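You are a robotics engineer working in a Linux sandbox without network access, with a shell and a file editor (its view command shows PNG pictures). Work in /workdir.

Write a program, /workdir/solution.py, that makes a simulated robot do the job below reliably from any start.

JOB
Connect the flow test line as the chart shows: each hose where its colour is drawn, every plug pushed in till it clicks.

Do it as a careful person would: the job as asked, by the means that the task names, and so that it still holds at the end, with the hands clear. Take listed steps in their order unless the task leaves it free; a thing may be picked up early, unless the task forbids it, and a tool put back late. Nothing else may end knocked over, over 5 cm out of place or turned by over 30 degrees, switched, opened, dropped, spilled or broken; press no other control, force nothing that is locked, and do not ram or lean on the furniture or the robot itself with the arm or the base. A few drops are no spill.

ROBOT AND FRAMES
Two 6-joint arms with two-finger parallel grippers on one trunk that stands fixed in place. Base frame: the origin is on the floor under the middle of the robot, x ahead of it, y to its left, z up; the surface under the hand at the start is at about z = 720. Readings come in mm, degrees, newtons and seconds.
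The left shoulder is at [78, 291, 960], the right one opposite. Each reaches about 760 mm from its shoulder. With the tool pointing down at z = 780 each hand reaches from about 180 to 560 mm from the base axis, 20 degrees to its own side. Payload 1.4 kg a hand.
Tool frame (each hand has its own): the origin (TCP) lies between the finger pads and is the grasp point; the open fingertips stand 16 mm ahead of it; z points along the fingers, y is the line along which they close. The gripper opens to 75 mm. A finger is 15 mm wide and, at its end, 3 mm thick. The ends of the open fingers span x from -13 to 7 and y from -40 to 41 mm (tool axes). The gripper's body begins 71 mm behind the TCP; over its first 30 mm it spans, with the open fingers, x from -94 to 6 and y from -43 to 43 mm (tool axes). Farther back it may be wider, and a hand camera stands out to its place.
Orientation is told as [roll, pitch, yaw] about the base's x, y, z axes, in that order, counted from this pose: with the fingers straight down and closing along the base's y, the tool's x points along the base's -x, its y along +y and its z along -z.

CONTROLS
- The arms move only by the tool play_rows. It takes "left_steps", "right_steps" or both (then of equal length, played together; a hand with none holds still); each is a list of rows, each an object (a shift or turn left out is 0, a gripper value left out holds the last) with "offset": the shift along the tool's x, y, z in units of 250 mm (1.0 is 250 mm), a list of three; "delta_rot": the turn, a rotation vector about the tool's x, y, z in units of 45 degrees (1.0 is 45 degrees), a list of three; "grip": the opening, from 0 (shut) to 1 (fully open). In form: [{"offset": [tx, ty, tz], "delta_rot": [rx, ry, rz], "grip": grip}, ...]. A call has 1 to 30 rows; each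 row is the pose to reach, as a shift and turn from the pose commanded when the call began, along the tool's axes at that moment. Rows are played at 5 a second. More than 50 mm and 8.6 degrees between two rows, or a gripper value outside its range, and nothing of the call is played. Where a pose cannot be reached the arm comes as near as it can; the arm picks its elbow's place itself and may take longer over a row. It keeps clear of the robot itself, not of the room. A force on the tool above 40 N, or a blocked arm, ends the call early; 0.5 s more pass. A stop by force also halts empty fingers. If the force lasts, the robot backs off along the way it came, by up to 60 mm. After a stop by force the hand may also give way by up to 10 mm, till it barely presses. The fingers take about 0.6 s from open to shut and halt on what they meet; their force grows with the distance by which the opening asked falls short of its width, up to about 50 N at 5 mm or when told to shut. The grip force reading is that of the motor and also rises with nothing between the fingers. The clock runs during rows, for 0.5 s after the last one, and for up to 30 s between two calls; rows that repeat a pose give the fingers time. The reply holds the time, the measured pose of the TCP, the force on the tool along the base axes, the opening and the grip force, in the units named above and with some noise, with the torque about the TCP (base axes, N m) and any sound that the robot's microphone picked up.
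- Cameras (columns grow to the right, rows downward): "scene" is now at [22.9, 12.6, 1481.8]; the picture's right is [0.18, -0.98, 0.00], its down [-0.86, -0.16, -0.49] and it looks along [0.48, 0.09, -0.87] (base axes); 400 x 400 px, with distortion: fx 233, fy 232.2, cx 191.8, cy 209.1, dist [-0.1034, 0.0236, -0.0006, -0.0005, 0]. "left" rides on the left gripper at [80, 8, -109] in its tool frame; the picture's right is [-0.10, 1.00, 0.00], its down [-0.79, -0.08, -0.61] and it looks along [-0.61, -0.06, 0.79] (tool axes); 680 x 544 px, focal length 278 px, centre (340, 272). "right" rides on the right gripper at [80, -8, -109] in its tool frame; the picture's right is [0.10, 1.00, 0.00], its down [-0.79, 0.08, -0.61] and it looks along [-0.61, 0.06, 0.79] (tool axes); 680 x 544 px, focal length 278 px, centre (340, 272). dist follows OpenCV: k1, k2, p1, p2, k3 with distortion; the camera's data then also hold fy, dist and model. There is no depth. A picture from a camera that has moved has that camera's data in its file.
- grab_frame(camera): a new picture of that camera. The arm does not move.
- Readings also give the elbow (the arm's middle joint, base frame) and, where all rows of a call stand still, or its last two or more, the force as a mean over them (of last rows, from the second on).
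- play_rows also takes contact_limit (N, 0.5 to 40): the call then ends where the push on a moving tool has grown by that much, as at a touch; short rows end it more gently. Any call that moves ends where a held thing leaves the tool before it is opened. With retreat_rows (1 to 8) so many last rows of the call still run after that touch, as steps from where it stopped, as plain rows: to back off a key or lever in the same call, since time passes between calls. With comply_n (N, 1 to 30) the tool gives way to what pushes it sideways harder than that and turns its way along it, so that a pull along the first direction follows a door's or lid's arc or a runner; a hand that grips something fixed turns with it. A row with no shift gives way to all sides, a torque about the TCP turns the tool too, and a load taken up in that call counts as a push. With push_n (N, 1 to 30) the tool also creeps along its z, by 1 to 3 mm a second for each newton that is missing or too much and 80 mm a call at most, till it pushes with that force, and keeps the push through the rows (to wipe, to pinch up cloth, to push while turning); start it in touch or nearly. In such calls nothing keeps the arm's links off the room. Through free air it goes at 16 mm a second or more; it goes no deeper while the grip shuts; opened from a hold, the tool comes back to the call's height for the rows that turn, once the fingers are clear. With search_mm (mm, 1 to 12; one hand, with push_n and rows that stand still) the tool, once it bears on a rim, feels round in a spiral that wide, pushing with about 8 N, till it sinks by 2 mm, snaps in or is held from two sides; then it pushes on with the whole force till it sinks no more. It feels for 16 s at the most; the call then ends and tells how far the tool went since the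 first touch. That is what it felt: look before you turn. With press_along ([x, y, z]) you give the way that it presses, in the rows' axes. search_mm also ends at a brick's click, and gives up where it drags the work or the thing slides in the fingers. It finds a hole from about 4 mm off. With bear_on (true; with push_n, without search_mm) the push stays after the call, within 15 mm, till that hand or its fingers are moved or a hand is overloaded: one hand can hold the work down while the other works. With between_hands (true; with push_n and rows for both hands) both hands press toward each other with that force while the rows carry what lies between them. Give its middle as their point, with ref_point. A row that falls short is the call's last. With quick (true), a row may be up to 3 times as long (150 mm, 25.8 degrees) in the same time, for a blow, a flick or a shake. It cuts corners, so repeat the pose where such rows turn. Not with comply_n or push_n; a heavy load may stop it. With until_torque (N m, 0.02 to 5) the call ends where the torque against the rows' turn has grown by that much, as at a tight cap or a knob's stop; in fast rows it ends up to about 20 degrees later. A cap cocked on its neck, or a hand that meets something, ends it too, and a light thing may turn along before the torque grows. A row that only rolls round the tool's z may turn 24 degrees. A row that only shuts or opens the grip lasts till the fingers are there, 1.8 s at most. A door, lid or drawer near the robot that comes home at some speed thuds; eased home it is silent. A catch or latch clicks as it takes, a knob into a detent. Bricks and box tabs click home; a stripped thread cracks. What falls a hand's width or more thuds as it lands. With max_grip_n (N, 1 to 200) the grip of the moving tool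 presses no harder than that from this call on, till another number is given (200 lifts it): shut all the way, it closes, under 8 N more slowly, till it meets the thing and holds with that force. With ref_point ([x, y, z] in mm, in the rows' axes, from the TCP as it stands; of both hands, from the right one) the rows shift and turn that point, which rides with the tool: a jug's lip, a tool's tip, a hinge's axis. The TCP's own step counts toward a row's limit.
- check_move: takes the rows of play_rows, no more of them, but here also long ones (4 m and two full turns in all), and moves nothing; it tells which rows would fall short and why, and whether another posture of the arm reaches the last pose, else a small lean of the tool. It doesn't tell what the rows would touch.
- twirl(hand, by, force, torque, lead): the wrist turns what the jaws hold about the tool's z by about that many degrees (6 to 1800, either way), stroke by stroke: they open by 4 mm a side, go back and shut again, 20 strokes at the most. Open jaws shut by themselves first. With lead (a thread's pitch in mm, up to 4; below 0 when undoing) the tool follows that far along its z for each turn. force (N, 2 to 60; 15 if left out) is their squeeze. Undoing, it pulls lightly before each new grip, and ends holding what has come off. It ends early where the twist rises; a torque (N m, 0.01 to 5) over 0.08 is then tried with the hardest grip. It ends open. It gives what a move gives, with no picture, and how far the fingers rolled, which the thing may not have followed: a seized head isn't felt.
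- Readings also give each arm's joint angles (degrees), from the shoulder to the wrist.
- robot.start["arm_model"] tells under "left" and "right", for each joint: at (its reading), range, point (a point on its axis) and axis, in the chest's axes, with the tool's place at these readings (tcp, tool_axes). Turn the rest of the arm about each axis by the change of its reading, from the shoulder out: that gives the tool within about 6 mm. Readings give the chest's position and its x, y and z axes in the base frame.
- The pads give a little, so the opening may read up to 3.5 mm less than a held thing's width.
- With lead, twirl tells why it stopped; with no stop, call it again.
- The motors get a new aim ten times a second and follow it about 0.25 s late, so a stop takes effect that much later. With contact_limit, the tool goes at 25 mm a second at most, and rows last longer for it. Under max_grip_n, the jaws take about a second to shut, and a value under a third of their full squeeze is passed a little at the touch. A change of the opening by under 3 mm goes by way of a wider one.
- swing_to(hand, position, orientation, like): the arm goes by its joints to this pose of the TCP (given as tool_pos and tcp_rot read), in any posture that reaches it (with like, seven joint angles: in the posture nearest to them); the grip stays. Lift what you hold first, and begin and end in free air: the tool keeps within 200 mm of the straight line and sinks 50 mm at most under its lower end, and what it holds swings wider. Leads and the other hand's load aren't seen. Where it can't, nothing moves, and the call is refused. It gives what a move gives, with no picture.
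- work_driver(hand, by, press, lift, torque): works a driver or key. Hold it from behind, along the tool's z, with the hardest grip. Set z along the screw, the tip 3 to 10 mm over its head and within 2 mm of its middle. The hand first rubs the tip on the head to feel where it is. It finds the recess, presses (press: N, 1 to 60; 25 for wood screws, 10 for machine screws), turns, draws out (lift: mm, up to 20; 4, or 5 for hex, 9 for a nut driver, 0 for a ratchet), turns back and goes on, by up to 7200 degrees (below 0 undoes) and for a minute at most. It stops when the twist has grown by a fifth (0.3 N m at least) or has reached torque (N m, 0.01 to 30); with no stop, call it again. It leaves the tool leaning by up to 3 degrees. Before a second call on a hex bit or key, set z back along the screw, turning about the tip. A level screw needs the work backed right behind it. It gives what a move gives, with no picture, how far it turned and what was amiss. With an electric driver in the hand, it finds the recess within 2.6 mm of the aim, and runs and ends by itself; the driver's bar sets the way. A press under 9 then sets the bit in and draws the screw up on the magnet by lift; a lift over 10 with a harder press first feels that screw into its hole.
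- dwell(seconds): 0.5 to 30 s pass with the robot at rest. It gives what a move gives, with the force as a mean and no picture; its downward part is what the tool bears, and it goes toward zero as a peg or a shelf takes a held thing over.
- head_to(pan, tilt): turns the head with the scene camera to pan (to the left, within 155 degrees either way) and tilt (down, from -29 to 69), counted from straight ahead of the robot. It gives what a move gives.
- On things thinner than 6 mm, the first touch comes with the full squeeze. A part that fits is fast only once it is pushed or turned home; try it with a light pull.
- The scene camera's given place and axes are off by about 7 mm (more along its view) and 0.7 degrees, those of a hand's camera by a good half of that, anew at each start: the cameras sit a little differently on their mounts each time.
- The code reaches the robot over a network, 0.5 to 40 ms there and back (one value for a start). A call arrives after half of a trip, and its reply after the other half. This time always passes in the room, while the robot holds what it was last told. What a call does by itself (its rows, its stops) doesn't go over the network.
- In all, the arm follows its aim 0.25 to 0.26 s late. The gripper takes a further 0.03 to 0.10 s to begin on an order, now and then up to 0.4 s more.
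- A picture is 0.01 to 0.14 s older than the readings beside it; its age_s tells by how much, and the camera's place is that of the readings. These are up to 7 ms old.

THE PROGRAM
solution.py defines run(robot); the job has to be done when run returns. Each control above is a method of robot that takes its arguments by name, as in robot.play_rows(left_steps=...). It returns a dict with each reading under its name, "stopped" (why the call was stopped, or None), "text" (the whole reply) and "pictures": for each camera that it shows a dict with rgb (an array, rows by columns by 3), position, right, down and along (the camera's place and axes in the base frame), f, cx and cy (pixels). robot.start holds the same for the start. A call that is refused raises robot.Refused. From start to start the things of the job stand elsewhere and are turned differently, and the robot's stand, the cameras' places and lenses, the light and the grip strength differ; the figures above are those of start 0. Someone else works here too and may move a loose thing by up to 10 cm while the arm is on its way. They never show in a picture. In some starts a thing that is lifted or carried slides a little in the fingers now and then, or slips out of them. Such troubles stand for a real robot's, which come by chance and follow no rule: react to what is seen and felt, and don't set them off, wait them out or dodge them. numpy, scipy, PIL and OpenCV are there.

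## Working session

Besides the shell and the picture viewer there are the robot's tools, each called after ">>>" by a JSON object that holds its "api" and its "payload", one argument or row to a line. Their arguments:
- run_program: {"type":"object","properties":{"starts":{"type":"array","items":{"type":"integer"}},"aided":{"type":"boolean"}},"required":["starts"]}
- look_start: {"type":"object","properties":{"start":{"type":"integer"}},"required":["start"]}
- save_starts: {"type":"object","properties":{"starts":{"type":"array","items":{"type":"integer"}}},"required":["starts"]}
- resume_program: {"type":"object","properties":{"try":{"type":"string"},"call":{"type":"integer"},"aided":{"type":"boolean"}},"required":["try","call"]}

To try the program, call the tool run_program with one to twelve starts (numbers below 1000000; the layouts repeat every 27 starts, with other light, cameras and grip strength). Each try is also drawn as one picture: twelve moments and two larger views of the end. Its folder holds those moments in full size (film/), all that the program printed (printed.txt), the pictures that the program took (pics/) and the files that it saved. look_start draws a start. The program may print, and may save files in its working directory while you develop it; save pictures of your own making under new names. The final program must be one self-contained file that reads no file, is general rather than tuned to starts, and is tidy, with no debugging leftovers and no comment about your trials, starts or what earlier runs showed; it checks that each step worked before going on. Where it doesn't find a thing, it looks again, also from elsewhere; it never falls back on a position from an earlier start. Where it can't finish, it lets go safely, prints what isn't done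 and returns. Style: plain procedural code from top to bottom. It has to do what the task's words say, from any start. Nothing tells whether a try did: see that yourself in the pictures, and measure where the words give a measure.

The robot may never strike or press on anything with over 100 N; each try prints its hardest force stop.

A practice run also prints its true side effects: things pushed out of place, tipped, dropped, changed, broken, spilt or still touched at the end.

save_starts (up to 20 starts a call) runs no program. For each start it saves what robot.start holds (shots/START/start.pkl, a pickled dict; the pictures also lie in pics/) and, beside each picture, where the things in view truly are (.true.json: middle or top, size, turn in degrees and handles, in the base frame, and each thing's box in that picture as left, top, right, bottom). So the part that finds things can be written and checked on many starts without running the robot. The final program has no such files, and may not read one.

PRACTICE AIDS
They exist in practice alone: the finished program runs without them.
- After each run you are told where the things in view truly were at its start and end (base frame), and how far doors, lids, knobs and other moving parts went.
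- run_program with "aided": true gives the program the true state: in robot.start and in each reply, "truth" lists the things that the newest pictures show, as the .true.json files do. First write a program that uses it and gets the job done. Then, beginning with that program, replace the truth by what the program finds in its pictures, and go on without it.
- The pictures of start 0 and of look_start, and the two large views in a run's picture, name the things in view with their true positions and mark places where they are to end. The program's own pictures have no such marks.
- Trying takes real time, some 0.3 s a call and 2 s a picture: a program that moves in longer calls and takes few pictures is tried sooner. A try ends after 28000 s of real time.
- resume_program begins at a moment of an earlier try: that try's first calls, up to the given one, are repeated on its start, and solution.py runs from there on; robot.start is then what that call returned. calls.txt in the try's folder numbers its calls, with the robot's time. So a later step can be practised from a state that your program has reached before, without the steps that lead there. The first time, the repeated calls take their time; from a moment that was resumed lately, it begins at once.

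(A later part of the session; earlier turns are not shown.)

View /workdir/pics/scenes.png

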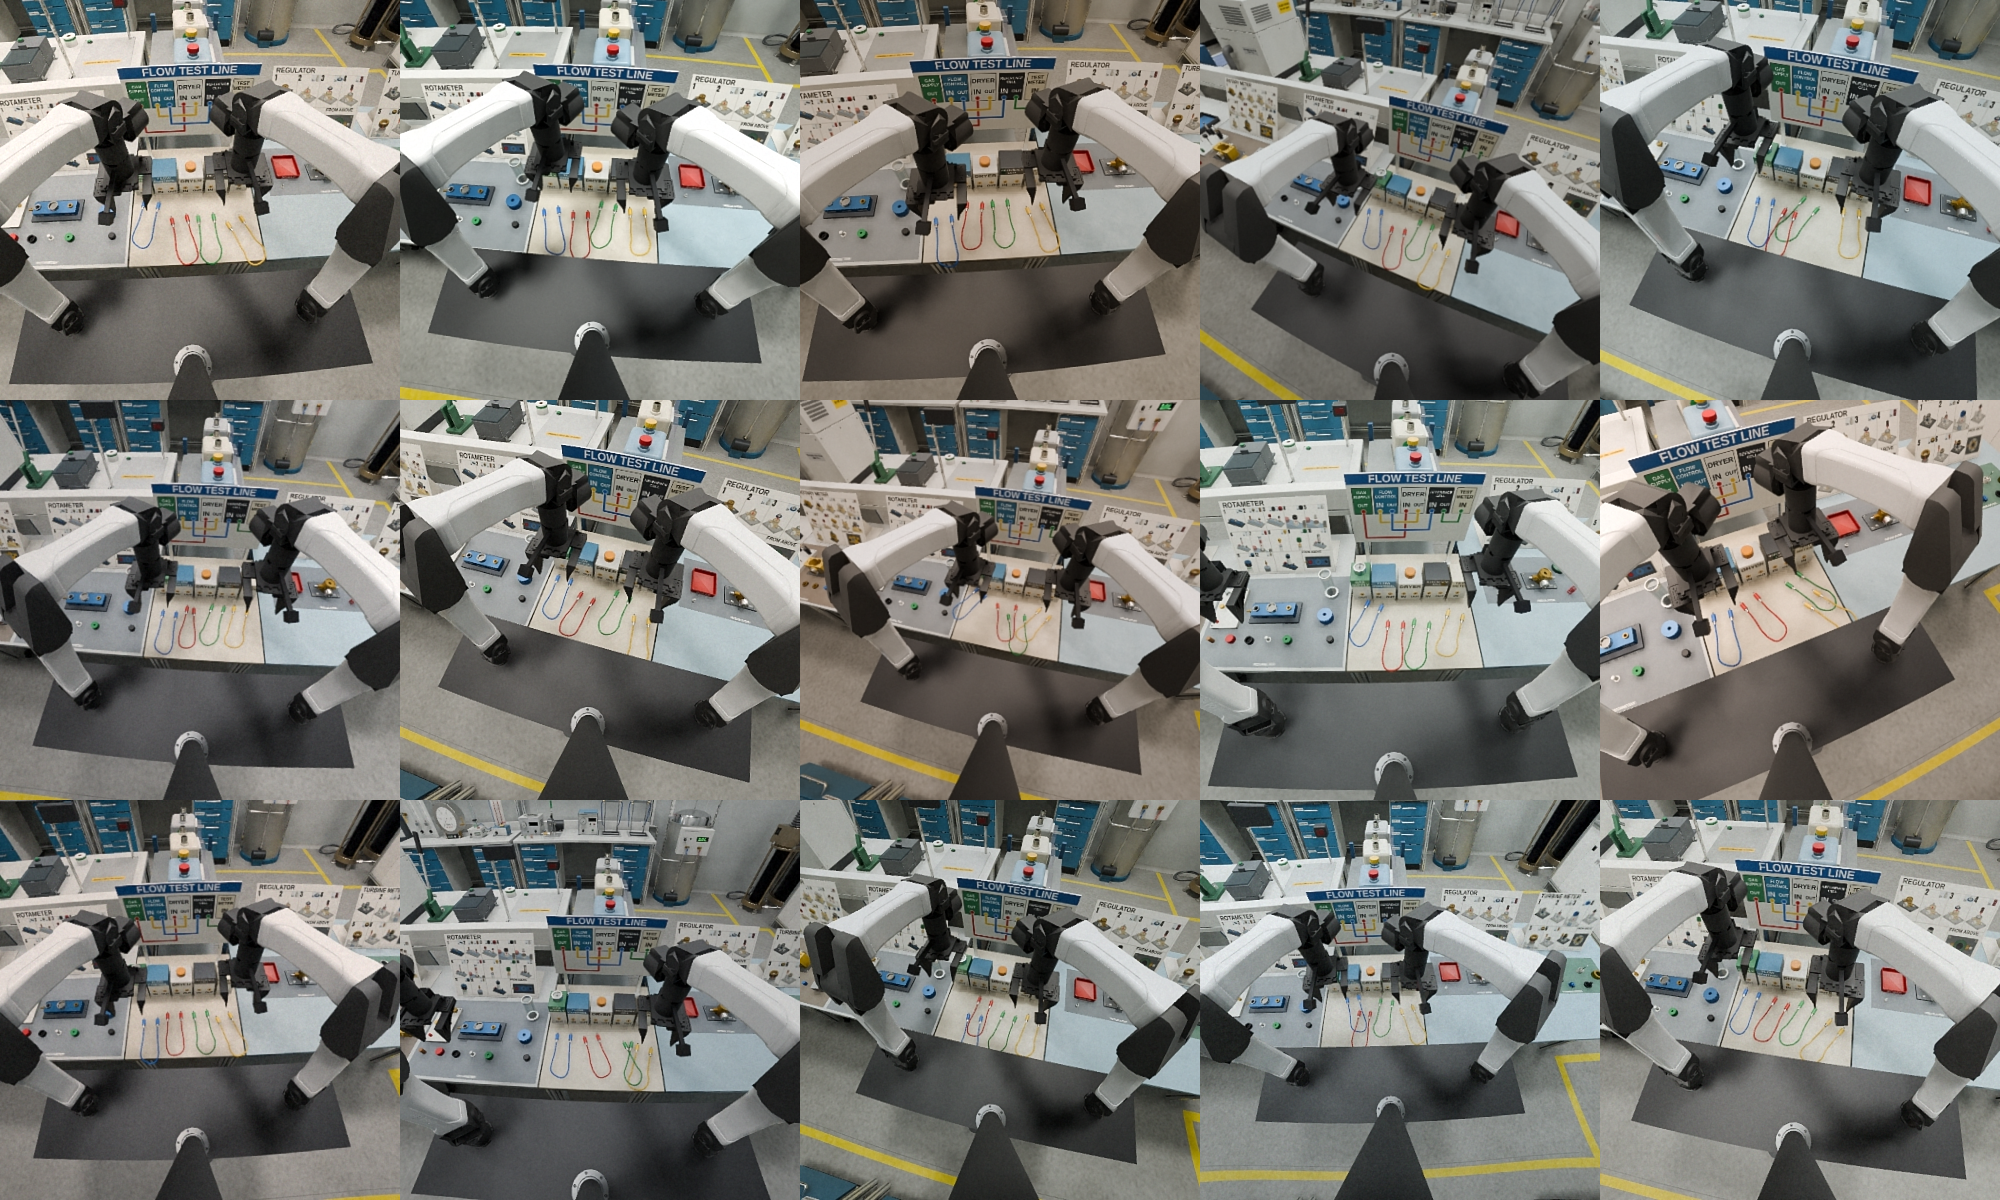

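```bash
cd /workdir; cat > solution.py <<'EOF'
import numpy as np, pickle, time
from scipy.spatial.transform import Rotation as Rot
R0=np.diag([-1.,1,-1])
def rot(rpy): return Rot.from_euler('xyz',rpy,degrees=True).as_matrix()@R0
LOG=[]
S={}
def keep(tag,r):
    S.update({k:v for k,v in r.items() if k!='pictures'})
    LOG.append((tag,r)); return r
def pose(h): return np.array(S[h+'_tool_pos']),rot(S[h+'_tcp_rot'])
def move(robot,h,p,rpy,grip=None,step=30,**kw):
    p0,Ra=pose(h); d=Ra.T@(np.array(p)-p0); w=Rot.from_matrix(Ra.T@rot(rpy)).as_rotvec(degrees=True)
    n=int(max(1,np.ceil(np.linalg.norm(d)/step),np.ceil(np.linalg.norm(w)/6)))
    rows=[dict(offset=list(d*(i+1)/n/250),delta_rot=list(w*(i+1)/n/45)) for i in range(n)]
    if grip is not None:
        for r in rows: r['grip']=grip
    r=keep('move',robot.play_rows(**{h+'_steps':rows},**kw))
    print(h,p,rpy,'->',r[h+'_tool_pos'],r[h+'_tcp_rot'],r[h+'_force'],r['stopped'],r['clock'],list(r['pictures']))
    return r
def run(robot):
    keep('start',robot.start)
    print([a for a in dir(robot) if not a.startswith('_')])
    r=move(robot,'right',[300,-300,1000],[0,0,0]); print(r['text'])
    move(robot,'left',[300,400,1000],[0,0,0])
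    r=keep('head',robot.head_to(pan=5,tilt=50)); print(r['text'])
    r=keep('pic',robot.grab_frame(camera='scene')); print(r['text'])
    for p,rpy,g in [([330,80,950],[0,-30,0],1),([380,80,900],[0,-15,0],1),([420,80,830],[0,-30,0],1),([460,80,800],[0,-30,0],1),([460,80,800],[0,-30,0],0.2),([460,80,800],[0,-30,0],0),([460,180,800],[0,-30,0],1),([460,-30,800],[0,-30,0],1),([414,221,780],[0,-25,0],0.45),([414,221,755],[0,-25,0],0.45)]:
        move(robot,'left',p,rpy,g)
        move(robot,'left',p,rpy,g)
        keep('pic',robot.grab_frame(camera='left'))
    keep('pic',robot.grab_frame(camera='scene'))
    move(robot,'right',[440,-100,900],[0,-35,80])
    move(robot,'right',[440,40,800],[0,-40,80])
    keep('pic',robot.grab_frame(camera='right'))
    pickle.dump(LOG,open('log.pkl','wb'))
EOF
```

```text
(no output)
```

>>> {"api": "run_program", "payload": {
  "starts": [0],
  "aided": true
}}

```text
start 0: the program ran to its end; ended at 33 s after 38 calls; force stops 0; side effects: none; picture: runs/004_start0/film.png
truly, at the start (base frame, mm): red hose middle [320.0, 66.0, 727.0]; red hose plug middle [397.0, 124.0, 727.0], turned 136.0 degrees; red hose plug middle [413.0, 84.0, 729.0], turned 91.0 degrees; yellow hose middle [335.0, -124.0, 724.0]; yellow hose plug middle [419.0, -62.0, 727.0], turned -69.0 degrees; yellow hose plug middle [439.0, -114.0, 727.0], turned -69.0 degrees; blue hose middle [317.0, 229.0, 724.0]; blue hose plug middle [417.0, 268.0, 727.0], turned -80.0 degrees; blue hose plug middle [414.0, 221.0, 727.0], turned -78.0 degrees; green hose middle [324.0, -3.0, 724.0]; green hose plug middle [422.0, 34.0, 727.0], turned -85.0 degrees; green hose plug middle [427.0, -22.0, 727.0], turned -85.0 degrees; valve knob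 middle [345.0, 365.0, 730.0], turned -90.0 degrees; rotameter head middle [435.0, 390.0, 737.0], turned -90.0 degrees; guard sleeve middle [545.0, 380.0, 785.0], turned -90.0 degrees; poppet middle [525.0, -285.0, 731.0], turned -90.0 degrees
truly, at the end (base frame, mm): red hose middle [320.0, 66.0, 727.0]; red hose plug middle [397.0, 124.0, 727.0], turned 136.0 degrees; red hose plug middle [413.0, 84.0, 729.0], turned 91.0 degrees; yellow hose middle [335.0, -124.0, 724.0]; yellow hose plug middle [419.0, -62.0, 727.0], turned -69.0 degrees; yellow hose plug middle [439.0, -114.0, 727.0], turned -69.0 degrees; blue hose middle [317.0, 229.0, 724.0]; blue hose plug middle [417.0, 268.0, 727.0], turned -80.0 degrees; blue hose plug middle [414.0, 221.0, 727.0], turned -78.0 degrees; green hose middle [324.0, -3.0, 724.0]; green hose plug middle [422.0, 34.0, 727.0], turned -85.0 degrees; green hose plug middle [427.0, -22.0, 727.0], turned -85.0 degrees; valve knob middle [345.0, 365.0, 730.0], turned -90.0 degrees; rotameter head middle [435.0, 390.0, 737.0], turned -90.0 degrees; guard sleeve middle [545.0, 380.0, 785.0], turned -90.0 degrees; rotameter foot middle [460.0, 596.0, 745.0], turned -90.0 degrees
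[93.9, -300.0, 1224.1]
chest position: [0.1, 0.1, 960.0]
chest axes: [[1.0, 0.0, 0.0], [0.0, 1.0, 0.0], [0.0, 0.0, 1.0]]
head pan, tilt: [5.0, 50.0]
taken
left [330, 80, 950] [0, -30, 0] -> [327.8, 84.7, 949.1] [0.2, -29.3, -0.4] [0.4, 0.9, 0.1] None 8.5 []
left [330, 80, 950] [0, -30, 0] -> [330.0, 80.3, 948.9] [0.3, -29.9, -0.3] [-2.1, 3.1, -2.5] None 9.2 []
left [380, 80, 900] [0, -15, 0] -> [383.2, 77.8, 902.6] [-0.4, -16.3, 0.8] [-8.1, 4.6, -1.3] None 10.4 []
left [380, 80, 900] [0, -15, 0] -> [380.9, 78.9, 900.8] [0.0, -15.0, -0.2] [-6.1, 3.6, -1.3] None 11.1 []
left [420, 80, 830] [0, -30, 0] -> [423.1, 77.0, 835.9] [-1.0, -29.8, 0.7] [-1.7, 0.9, 2.2] None 12.3 []
left [420, 80, 830] [0, -30, 0] -> [418.7, 79.9, 828.6] [-0.2, -29.9, 0.0] [0.8, -0.5, 2.7] None 13.0 []
left [460, 80, 800] [0, -30, 0] -> [454.5, 85.1, 796.9] [1.5, -29.5, -0.7] [-4.9, 2.5, 1.5] None 14.0 []
left [460, 80, 800] [0, -30, 0] -> [461.5, 78.5, 799.7] [0.0, -30.2, -0.3] [-6.2, 3.3, 0.7] None 14.7 []
left [460, 80, 800] [0, -30, 0] -> [461.0, 79.0, 799.7] [0.0, -30.1, -0.2] [-2.8, 1.2, 0.3] None 16.0 []
left [460, 80, 800] [0, -30, 0] -> [461.1, 79.1, 800.1] [0.0, -30.1, -0.2] [0.4, -0.8, -0.5] None 16.7 []
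left [460, 80, 800] [0, -30, 0] -> [460.1, 79.4, 799.3] [0.1, -30.1, -0.1] [5.0, -3.0, -0.8] None 17.5 []
left [460, 80, 800] [0, -30, 0] -> [460.5, 80.3, 799.1] [-0.3, -29.9, 0.2] [4.4, -2.7, -1.0] None 18.2 []
left [460, 180, 800] [0, -30, 0] -> [457.0, 182.3, 795.4] [0.2, -29.3, 0.5] [3.4, -3.1, -2.1] None 19.6 []
left [460, 180, 800] [0, -30, 0] -> [457.5, 181.4, 797.4] [0.2, -29.5, 0.3] [3.0, -2.5, -2.3] None 20.3 []
left [460, -30, 800] [0, -30, 0] -> [461.5, -30.3, 811.3] [-0.7, -31.0, -0.4] [-6.9, 7.2, 0.5] None 22.4 []
left [460, -30, 800] [0, -30, 0] -> [459.6, -30.5, 800.3] [0.0, -30.4, -0.3] [-2.6, 3.3, 0.8] None 23.2 []
left [414, 221, 780] [0, -25, 0] -> [411.7, 219.4, 774.3] [0.9, -24.1, 0.5] [3.7, -2.8, -2.4] None 25.5 []
left [414, 221, 780] [0, -25, 0] -> [412.7, 220.5, 780.2] [-0.3, -25.1, 0.2] [0.7, -1.6, -1.3] None 26.3 []
left [414, 221, 755] [0, -25, 0] -> [419.8, 220.7, 763.7] [-0.5, -26.2, -0.1] [-1.7, 0.0, 2.3] None 27.0 []
left [414, 221, 755] [0, -25, 0] -> [412.6, 221.2, 753.0] [-0.3, -24.8, -0.2] [-1.3, 1.2, 3.2] None 27.8 []
right [440, -100, 900] [0, -35, 80] -> [438.1, -100.2, 903.7] [0.0, -35.1, 79.4] [-7.7, -2.7, -1.5] None 31.4 []
right [440, 40, 800] [0, -40, 80] -> [439.8, 41.3, 804.6] [-0.3, -40.6, 81.0] [-6.0, -5.0, 1.0] None 33.1 []
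```

```bash
cd /workdir; ls runs/004_start0 runs/004_start0/pics runs/004_start0/film; head -50 runs/004_start0/printed.txt; head runs/004_start0/calls.txt
```

```text
runs/004_start0:
calls.txt
film
film.png
log.pkl
pics
printed.txt
solution.py

runs/004_start0/film:
00_0s.png
01_6s.png
02_6s.png
03_6s.png
04_11s.png
05_17s.png
06_22s.png
07_28s.png
08_28s.png
09_28s.png
10_33s.png
11_33s.png

runs/004_start0/pics:
000_left.json
000_left.png
000_right.json
000_right.png
000_scene.json
000_scene.png
005_scene.json
005_scene.png
008_left.json
008_left.png
012_left.json
012_left.png
015_left.json
015_left.png
018_left.json
018_left.png
022_left.json
022_left.png
025_left.json
025_left.png
028_left.json
028_left.png
032_left.json
032_left.png
035_left.json
035_left.png
039_left.json
039_left.png
040_scene.json
040_scene.png
044_right.json
044_right.png
['Refused', 'start']
right [300, -300, 1000] [0, 0, 0] -> [299.7, -302.0, 998.9] [-0.7, 0.4, 0.0] [-1.2, 0.6, -1.2] None 2.4 []
clock: 2.4
left_tool_pos: [290.0, 161.9, 1001.8]
left_tcp_rot: [-0.3, 0.2, -0.3]
left_force: [0.7, -0.2, -0.1]
left_wrist_torque: [-0.03, -0.03, 0.01]
left_finger_gap: 75.0
left_gripper_force: 0.1
left_joint angles: [26.6, 7.7, 0.0, 91.4, 80.9, 89.6, 26.3]
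left_elbow: [110.1, 274.9, 1222.1]
right_tool_pos: [299.7, -302.0, 998.9]
right_tcp_rot: [-0.7, 0.4, 0.0]
right_force: [-1.2, 0.6, -1.2]
right_wrist_torque: [-0.07, 0.02, -0.06]
right_finger_gap: 75.0
right_gripper_force: 0.1
right_joint angles: [0.0, 3.0, 0.0, 97.3, 80.1, 90.7, 0.0]
right_elbow: [93.9, -300.0, 1224.1]
right joints allow a turn about the tool's z of: [120.0, -120.0]
chest position: [0.1, 0.1, 960.0]
chest axes: [[1.0, 0.0, 0.0], [0.0, 1.0, 0.0], [0.0, 0.0, 1.0]]
head pan, tilt: [10.4, 60.5]
left [300, 400, 1000] [0, 0, 0] -> [296.2, 397.7, 998.9] [-0.2, 0.2, 0.1] [-6.1, -3.2, -4.4] None 4.5 []
clock: 5.7
left_tool_pos: [297.2, 398.4, 999.5]
left_tcp_rot: [-0.1, 0.0, 0.1]
left_force: [-3.0, -2.0, -2.3]
left_wrist_torque: [0.01, 0.02, 0.01]
left_finger_gap: 75.0
left_gripper_force: 0.0
left_joint angles: [-19.3, 5.7, 0.0, 94.1, 80.2, 89.9, -19.2]
left_elbow: [103.9, 315.0, 1223.2]
right_tool_pos: [299.9, -302.0, 998.9]
right_tcp_rot: [-0.7, 0.3, 0.0]
right_force: [0.4, 0.7, -0.6]
right_wrist_torque: [-0.07, -0.02, -0.02]
right_finger_gap: 75.0
right_gripper_force: 0.0
right_joint angles: [0.0, 3.0, 0.0, 97.3, 80.1, 90.7, 0.1]
right_elbow: [93.9, -300.0, 1224.1]
chest position: [0.1, 0.1, 960.0]
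chest axes: [[1.0, 0.0, 0.0], [0.0, 1.0, 0.0], [0.0, 0.0, 1.0]]
head pan, tilt: [5.0, 50.0]
taken
left [330, 80, 950] [0, -30, 0] -> [327.8, 84.7, 949.1] [0.2, -29.3, -0.4] [0.4, 0.9, 0.1] None 8.5 []
left [330, 80, 950] [0, -30, 0] -> [330.0, 80.3, 948.9] [0.3, -29.9, -0.3] [-2.1, 3.1, -2.5] None 9.2 []
left [380, 80, 900] [0, -15, 0] -> [383.2, 77.8, 902.6] [-0.4, -16.3, 0.8] [-8.1, 4.6, -1.3] None 10.4 []
left [380, 80, 900] [0, -15, 0] -> [380.9, 78.9, 900.8] [0.0, -15.0, -0.2] [-6.1, 3.6, -1.3] None 11.1 []
left [420, 80, 830] [0, -30, 0] -> [423.1, 77.0, 835.9] [-1.0, -29.8, 0.7] [-1.7, 0.9, 2.2] None 12.3 []
1 2.4 s play_rows
2 4.5 s play_rows
3 5.7 s head_to
4 5.7 s grab_frame
5 8.5 s play_rows
6 9.2 s play_rows
7 9.2 s grab_frame
8 10.4 s play_rows
9 11.1 s play_rows
10 11.1 s grab_frame
```

View /workdir/runs/004_start0/film.png

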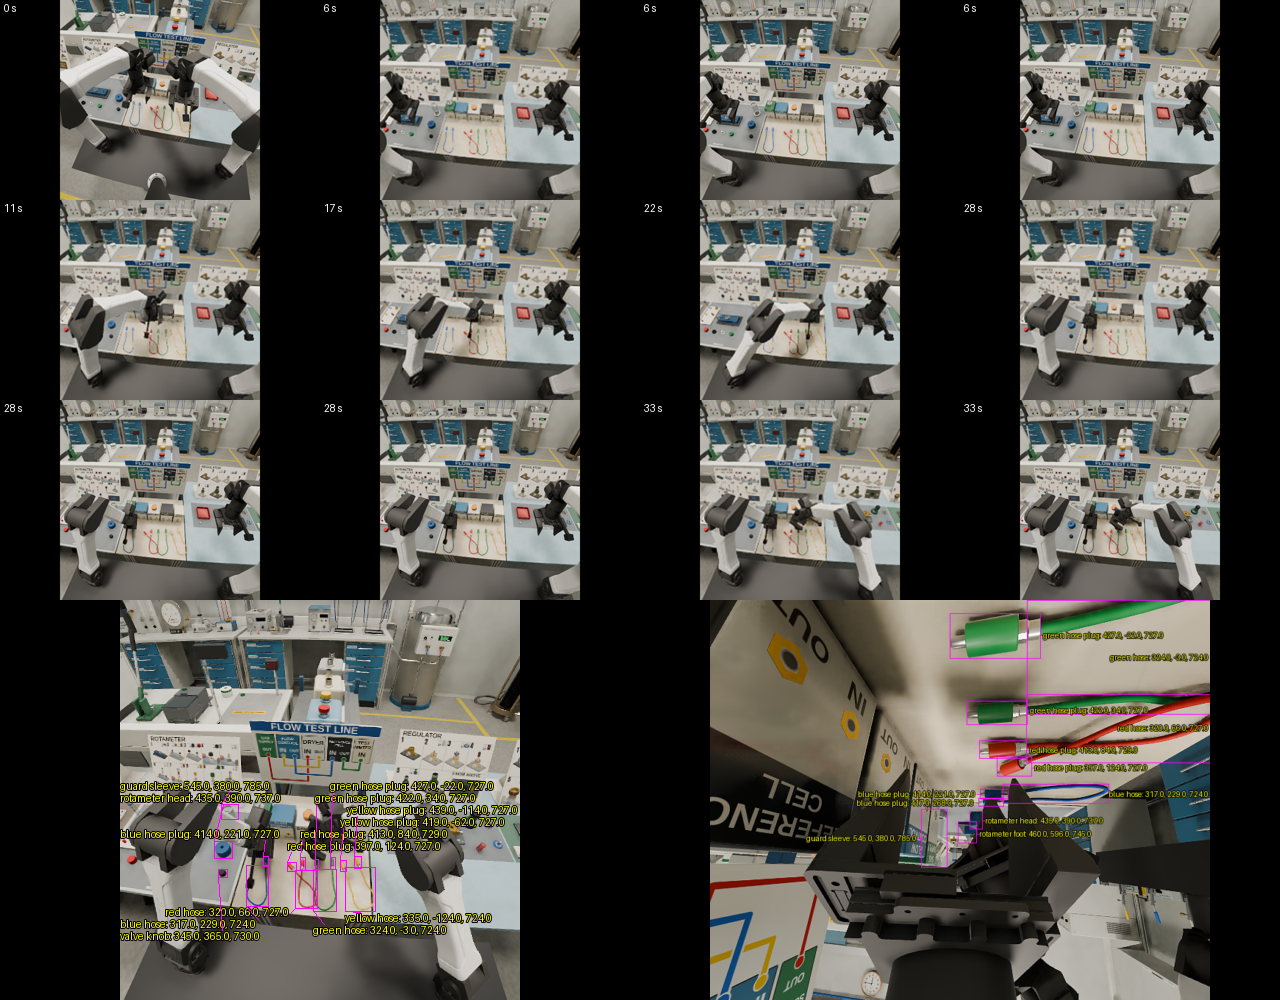

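```bash
cd /workdir; mkdir -p dev; cat > dev/mont.py <<'EOF'
import sys
from PIL import Image, ImageDraw
def mont(files,out,cols=3,crop=None,scale=1.0,flip=True):
    ims=[]
    for f in files:
        im=Image.open(f).convert('RGB')
        if flip and 'scene' not in f and 'film' not in f: im=im.rotate(180)
        if crop: im=im.crop(crop)
        if scale!=1: im=im.resize((int(im.width*scale),int(im.height*scale)),Image.LANCZOS)
        ImageDraw.Draw(im).text((3,3),f.split('/')[-1],fill=(255,0,255))
        ims.append(im)
    w=max(i.width for i in ims);h=max(i.height for i in ims)
    W=Image.new('RGB',(w*cols,h*((len(ims)+cols-1)//cols)))
    for k,i in enumerate(ims): W.paste(i,(w*(k%cols),h*(k//cols)))
    W.save(out)
EOF
python3 -c "
from dev.mont import *
mont([f'runs/004_start0/pics/{n:03d}_left.png' for n in (8,15,18,22,25,39)],'pics/m.png')"
```

```text
(no output)
```

View /workdir/pics/m.png

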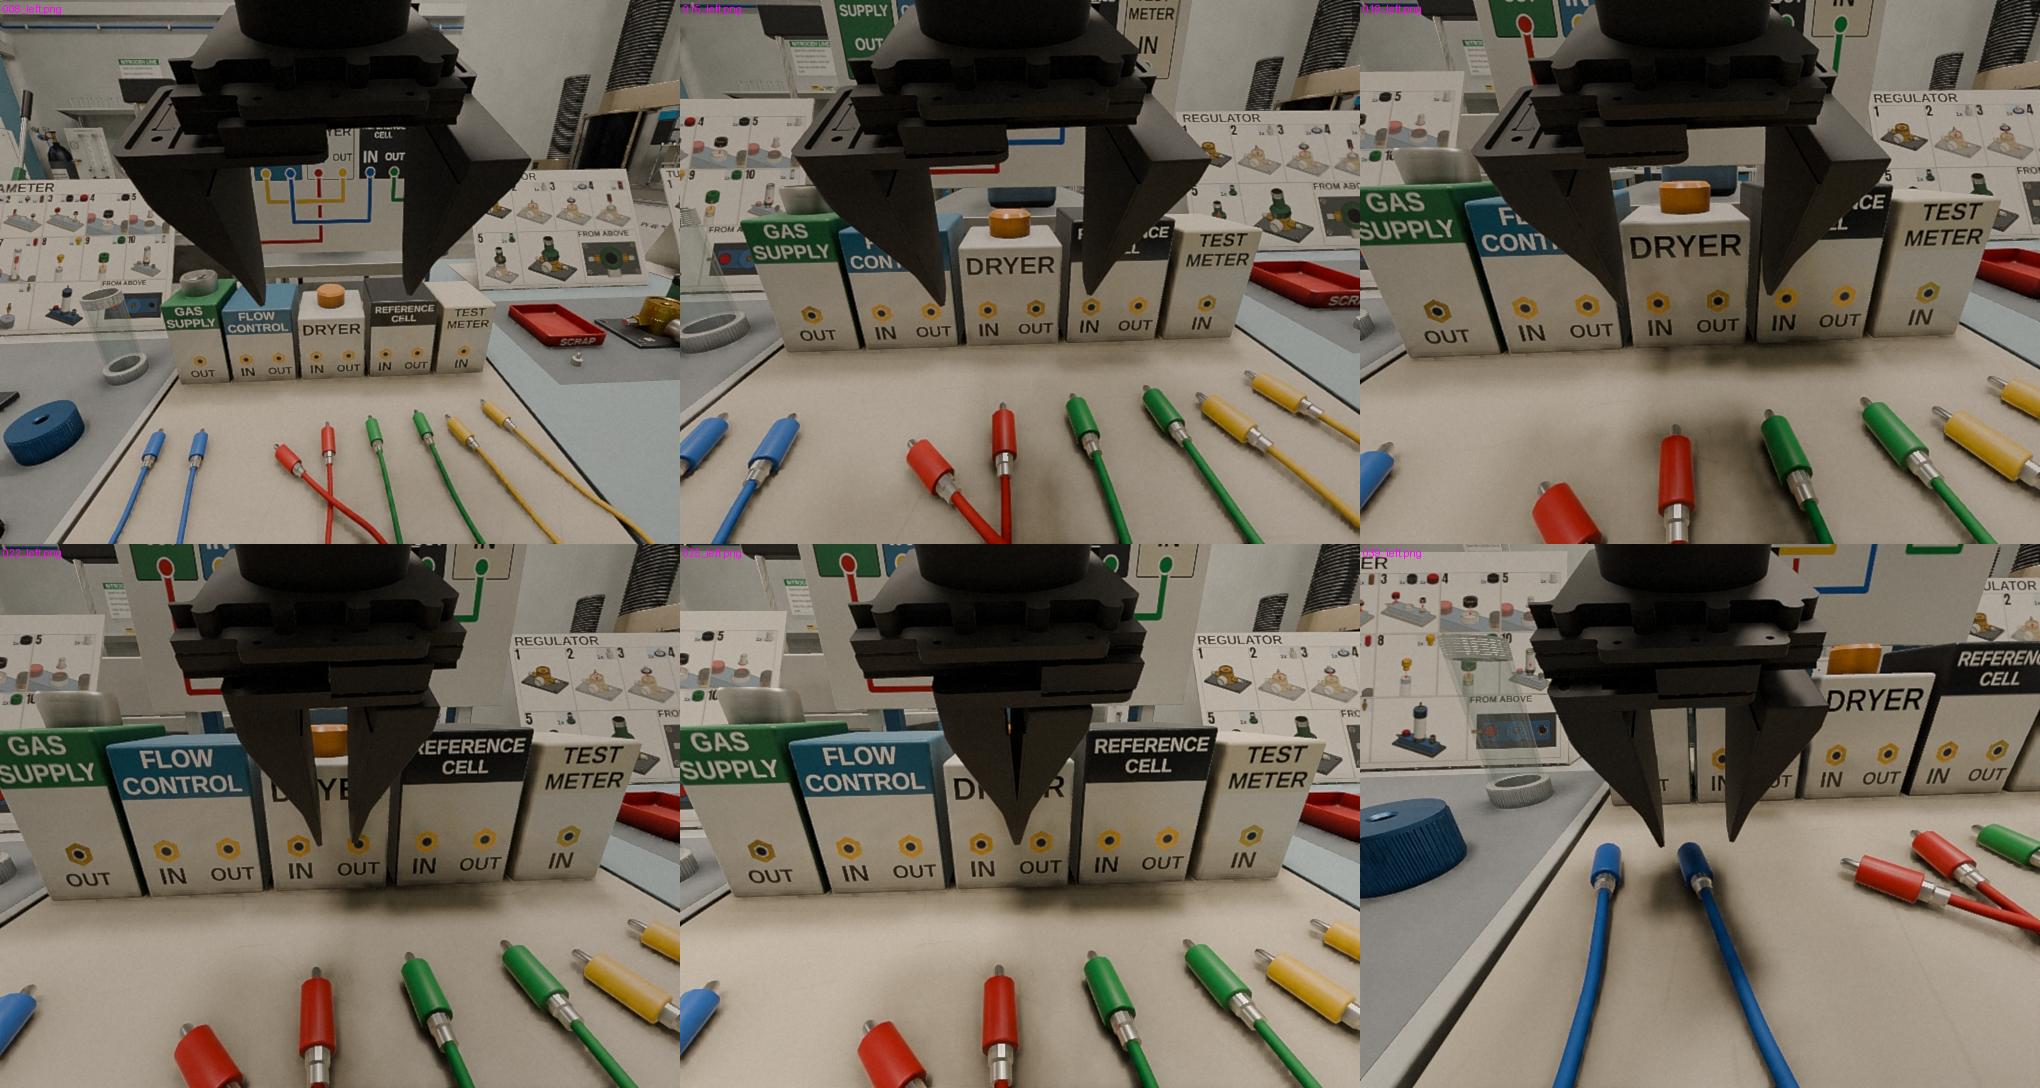

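```bash
cd /workdir; python3 -c "
from PIL import Image
a=Image.open('runs/004_start0/pics/044_right.png').crop((0,0,520,300)).resize((1560,900),Image.LANCZOS)
b=Image.open('runs/004_start0/pics/025_left.png').rotate(180).crop((240,260,500,544)).resize((824,900),Image.LANCZOS)
W=Image.new('RGB',(2384,900));W.paste(a,(0,0));W.paste(b,(1560,0));W.save('pics/z.png')"
python3 - <<'EOF'
import pickle
L=pickle.load(open('/workdir/runs/004_start0/log.pkl','rb'))
t,r=L[-1]
for k,v in r.items():
    if k not in('pictures','text'): print(k,v)
print({k:v for k,v in r['pictures']['right'].items() if k!='rgb'})
print(L[-2][1].keys())
EOF
```

```text
stopped None
taken 
truth [{'name': 'red hose', 'centre': [320.0, 66.0, 727.0], 'corners': [[276.0, 23.0, 728.0], [392.0, 83.0, 726.0], [383.0, 109.0, 727.0], [264.0, 68.0, 723.0]], 'top_z': 732.0}, {'name': 'red hose plug', 'centre': [397.0, 124.0, 727.0], 'size': [15.0, 15.0, 46.0], 'yaw': 136.0, 'tilt': 90, 'foot_top_z': [719.0, 736.0]}, {'name': 'red hose plug', 'centre': [413.0, 84.0, 729.0], 'size': [15.0, 15.0, 46.0], 'yaw': 91.0, 'tilt': 96, 'foot_top_z': [718.0, 740.0]}, {'name': 'yellow hose', 'centre': [335.0, -124.0, 724.0], 'corners': [[292.0, -166.0, 723.0], [420.0, -122.0, 727.0], [400.0, -69.0, 727.0], [271.0, -119.0, 723.0]], 'top_z': 727.0}, {'name': 'yellow hose plug', 'centre': [419.0, -62.0, 727.0], 'size': [15.0, 15.0, 46.0], 'yaw': -69.0, 'tilt': 90, 'foot_top_z': [720.0, 735.0]}, {'name': 'yellow hose plug', 'centre': [439.0, -114.0, 727.0], 'size': [15.0, 15.0, 46.0], 'yaw': -69.0, 'tilt': 90, 'foot_top_z': [720.0, 735.0]}, {'name': 'blue hose', 'centre': [317.0, 229.0, 724.0], 'corners': [[253.0, 201.0, 723.0], [394.0, 216.0, 727.0], [397.0, 264.0, 727.0], [262.0, 246.0, 723.0]], 'top_z': 727.0}, {'name': 'blue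 hose plug', 'centre': [417.0, 268.0, 727.0], 'size': [15.0, 15.0, 46.0], 'yaw': -80.0, 'tilt': 90, 'foot_top_z': [720.0, 735.0]}, {'name': 'blue hose plug', 'centre': [414.0, 221.0, 727.0], 'size': [15.0, 15.0, 46.0], 'yaw': -78.0, 'tilt': 90, 'foot_top_z': [720.0, 735.0]}, {'name': 'green hose', 'centre': [324.0, -3.0, 724.0], 'corners': [[272.0, -30.0, 723.0], [406.0, -24.0, 727.0], [401.0, 32.0, 727.0], [266.0, 16.0, 723.0]], 'top_z': 727.0}, {'name': 'green hose plug', 'centre': [422.0, 34.0, 727.0], 'size': [15.0, 15.0, 46.0], 'yaw': -85.0, 'tilt': 90, 'foot_top_z': [720.0, 735.0]}, {'name': 'green hose plug', 'centre': [427.0, -22.0, 727.0], 'size': [15.0, 15.0, 46.0], 'yaw': -85.0, 'tilt': 90, 'foot_top_z': [720.0, 735.0]}, {'name': 'valve knob', 'centre': [345.0, 365.0, 730.0], 'size': [24.0, 24.0, 20.0], 'yaw': -90.0, 'tilt': 0, 'foot_top_z': [720.0, 740.0]}, {'name': 'rotameter head', 'centre': [435.0, 390.0, 737.0], 'size': [54.0, 54.0, 34.0], 'yaw': -90.0, 'tilt': 0, 'foot_top_z': [720.0, 754.0]}, {'name': 'guard sleeve', 'centre': [545.0, 380.0, 785.0], 'size': [51.0, 51.0, 130.0], 'yaw': -90.0, 'tilt': 0, 'foot_top_z': [720.0, 850.0]}, {'name': 'rotameter foot', 'centre': [460.0, 596.0, 745.0], 'size': [208.0, 90.0, 50.0], 'yaw': -90.0, 'tilt': 0, 'foot_top_z': [720.0, 770.0]}]
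{'position': array([425.9, -90.2, 835.2]), 'right': array([-0.9941,  0.085 , -0.0683]), 'down': array([-0.0492,  0.2102,  0.9764]), 'along': array([ 0.0973,  0.974 , -0.2048]), 'f': 278.5, 'cx': 340.0, 'cy': 272.0, 'age_s': 0.035}
dict_keys(['stopped', 'text', 'clock', 'left_tool_pos', 'left_tcp_rot', 'left_force', 'left_wrist_torque', 'left_finger_gap', 'left_gripper_force', 'left_joint angles', 'left_elbow', 'right_tool_pos', 'right_tcp_rot', 'right_force', 'right_wrist_torque', 'right_finger_gap', 'right_gripper_force', 'right_joint angles', 'right_elbow', "right joints allow a turn about the tool's z of", 'chest position', 'chest axes', 'head pan, tilt', 'truth', 'pictures'])
```

View /workdir/pics/z.png

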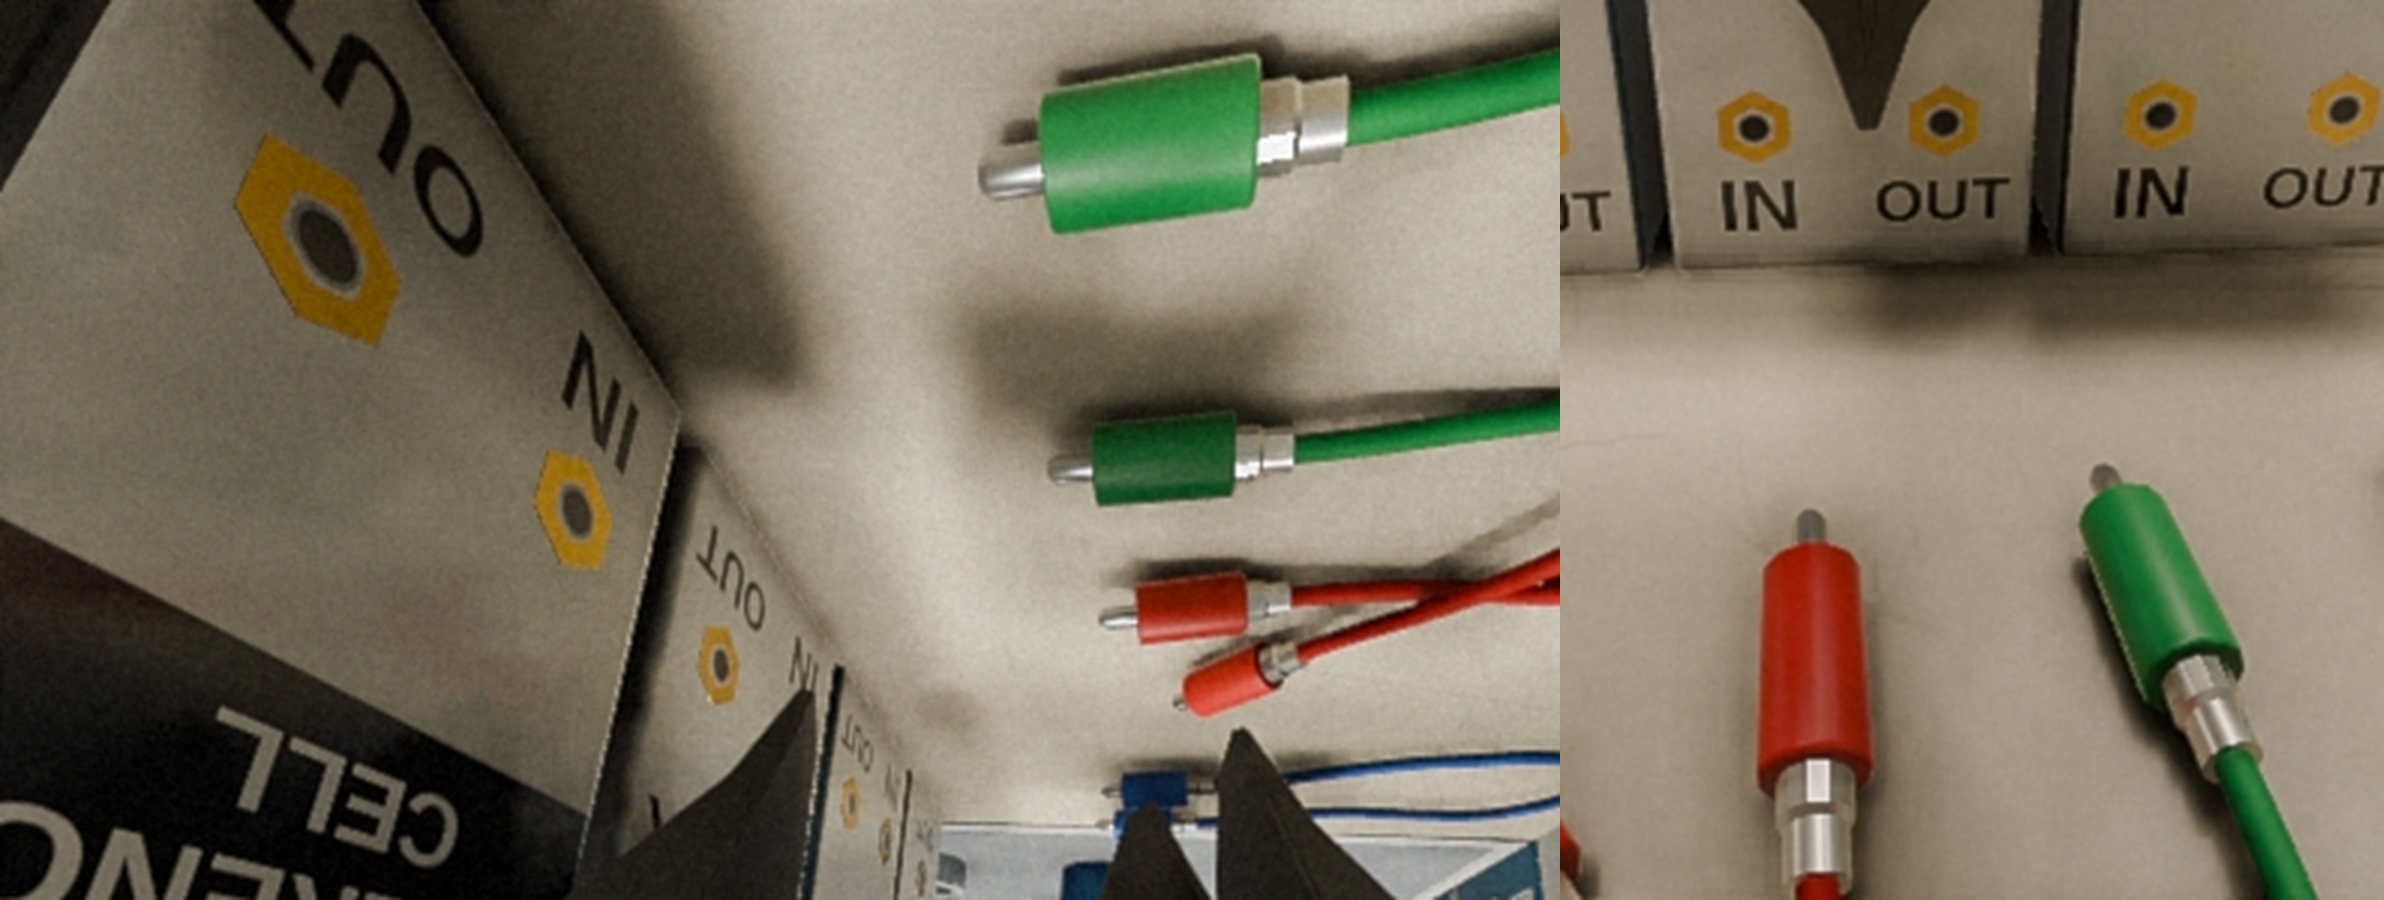

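```bash
cd /workdir; cat > dev/ba0.py <<'EOF'
import pickle, numpy as np, cv2
from scipy.spatial.transform import Rotation as Rot
from scipy.optimize import least_squares
L=pickle.load(open('/workdir/runs/004_start0/log.pkl','rb'))
pics=[r['pictures']['left'] for t,r in L if 'left' in r.get('pictures',{})]
truth=[t for t in L[0][1]['truth'] if 'plug' in t['name']]
def cam(p): return np.array(p['position']), np.array([p['right'],p['down'],p['along']]).T
def proj(c,R,P,f=278.5):
    q=(np.atleast_2d(P)-c)@R; return q[:,:2]/q[:,2:]*f+[340,272]
out=[]
for i,p in enumerate(pics):
    rgb=p['rgb']; hsv=cv2.cvtColor(cv2.GaussianBlur(rgb,(0,0),0.6),cv2.COLOR_RGB2HSV)
    m=((hsv[...,0]>12)&(hsv[...,0]<30)&(hsv[...,1]>110)).astype(np.uint8)
    cs,h=cv2.findContours(m,cv2.RETR_CCOMP,cv2.CHAIN_APPROX_NONE)
    socks=[]
    for c,hh in zip(cs,h[0]):
        if hh[3]>=0 and cv2.contourArea(c)>6:
            o=cs[hh[3]]; M=cv2.moments(o); Mi=cv2.moments(c)
            a=np.array([M['m10'],M['m01']])/M['m00']; b=np.array([Mi['m10'],Mi['m01']])/Mi['m00']
            if np.linalg.norm(a-b)<1.0 and 0.15<Mi['m00']/M['m00']<0.6: socks.append((*np.round((a+b)/2,1),M['m00']))
    socks.sort(reverse=True)
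    print(i,p['position'],[tuple(map(float,s)) for s in socks])
    m=((hsv[...,1]>110)&(hsv[...,2]>50)).astype(np.uint8)
    vis=rgb.copy()
    for t in truth:
        u=proj(*cam(p),t['centre'])[0]; cv2.circle(vis,tuple(int(v) for v in np.clip(u,-999,9999)),3,(255,0,255),-1)
    for s in socks: cv2.circle(vis,(int(s[0]),int(s[1])),2,(255,0,255),-1)
    out.append(vis[::-1,::-1])
while len(out)%4: out.append(out[0]*0)
cv2.imwrite('pics/m.png',np.vstack([np.hstack(out[i:i+4]) for i in range(0,len(out),4)])[...,::-1])
EOF
python3 dev/ba0.py
```

```text
0 [ 210.1  170.1 1112.3] []
1 [ 206.    87.  1004.7] []
2 [275.2  86.5 986.5] [(217.3, 369.6, 55.0)]
3 [294.8  87.7 884.6] [(547.4, 228.2, 248.5), (491.9, 479.5, 21.0), (152.5, 240.0, 208.5)]
4 [337.4  86.4 854.6] [(601.8, 232.1, 397.0), (111.4, 250.5, 320.0)]
5 [336.9  86.4 855.1] [(600.3, 232.9, 393.5), (512.8, 236.5, 398.0), (451.1, 238.7, 396.0), (443.8, 384.7, 24.5), (110.9, 251.1, 317.0)]
6 [336.7  87.4 855. ] [(597.8, 236.3, 389.5), (510.5, 239.2, 396.0), (448.7, 241.2, 390.5), (382.3, 321.6, 43.0), (378.3, 243.2, 393.0), (342.3, 312.7, 94.0), (259.1, 416.2, 37.0), (108.1, 251.6, 320.0)]
7 [334.  187.5 854. ] [(463.7, 472.2, 18.0), (361.0, 523.8, 19.0)]
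8 [335.  -22.8 855. ] [(668.3, 234.0, 390.0), (604.3, 236.2, 407.0), (531.4, 238.5, 399.5), (449.8, 429.1, 22.0)]
9 [293.9 227.9 846.5] [(380.0, 248.7, 67.5), (286.7, 389.3, 95.0)]
10 [294.  229.2 819.5] [(418.9, 422.0, 58.0), (203.5, 332.4, 316.5), (42.1, 336.8, 283.5)]
```

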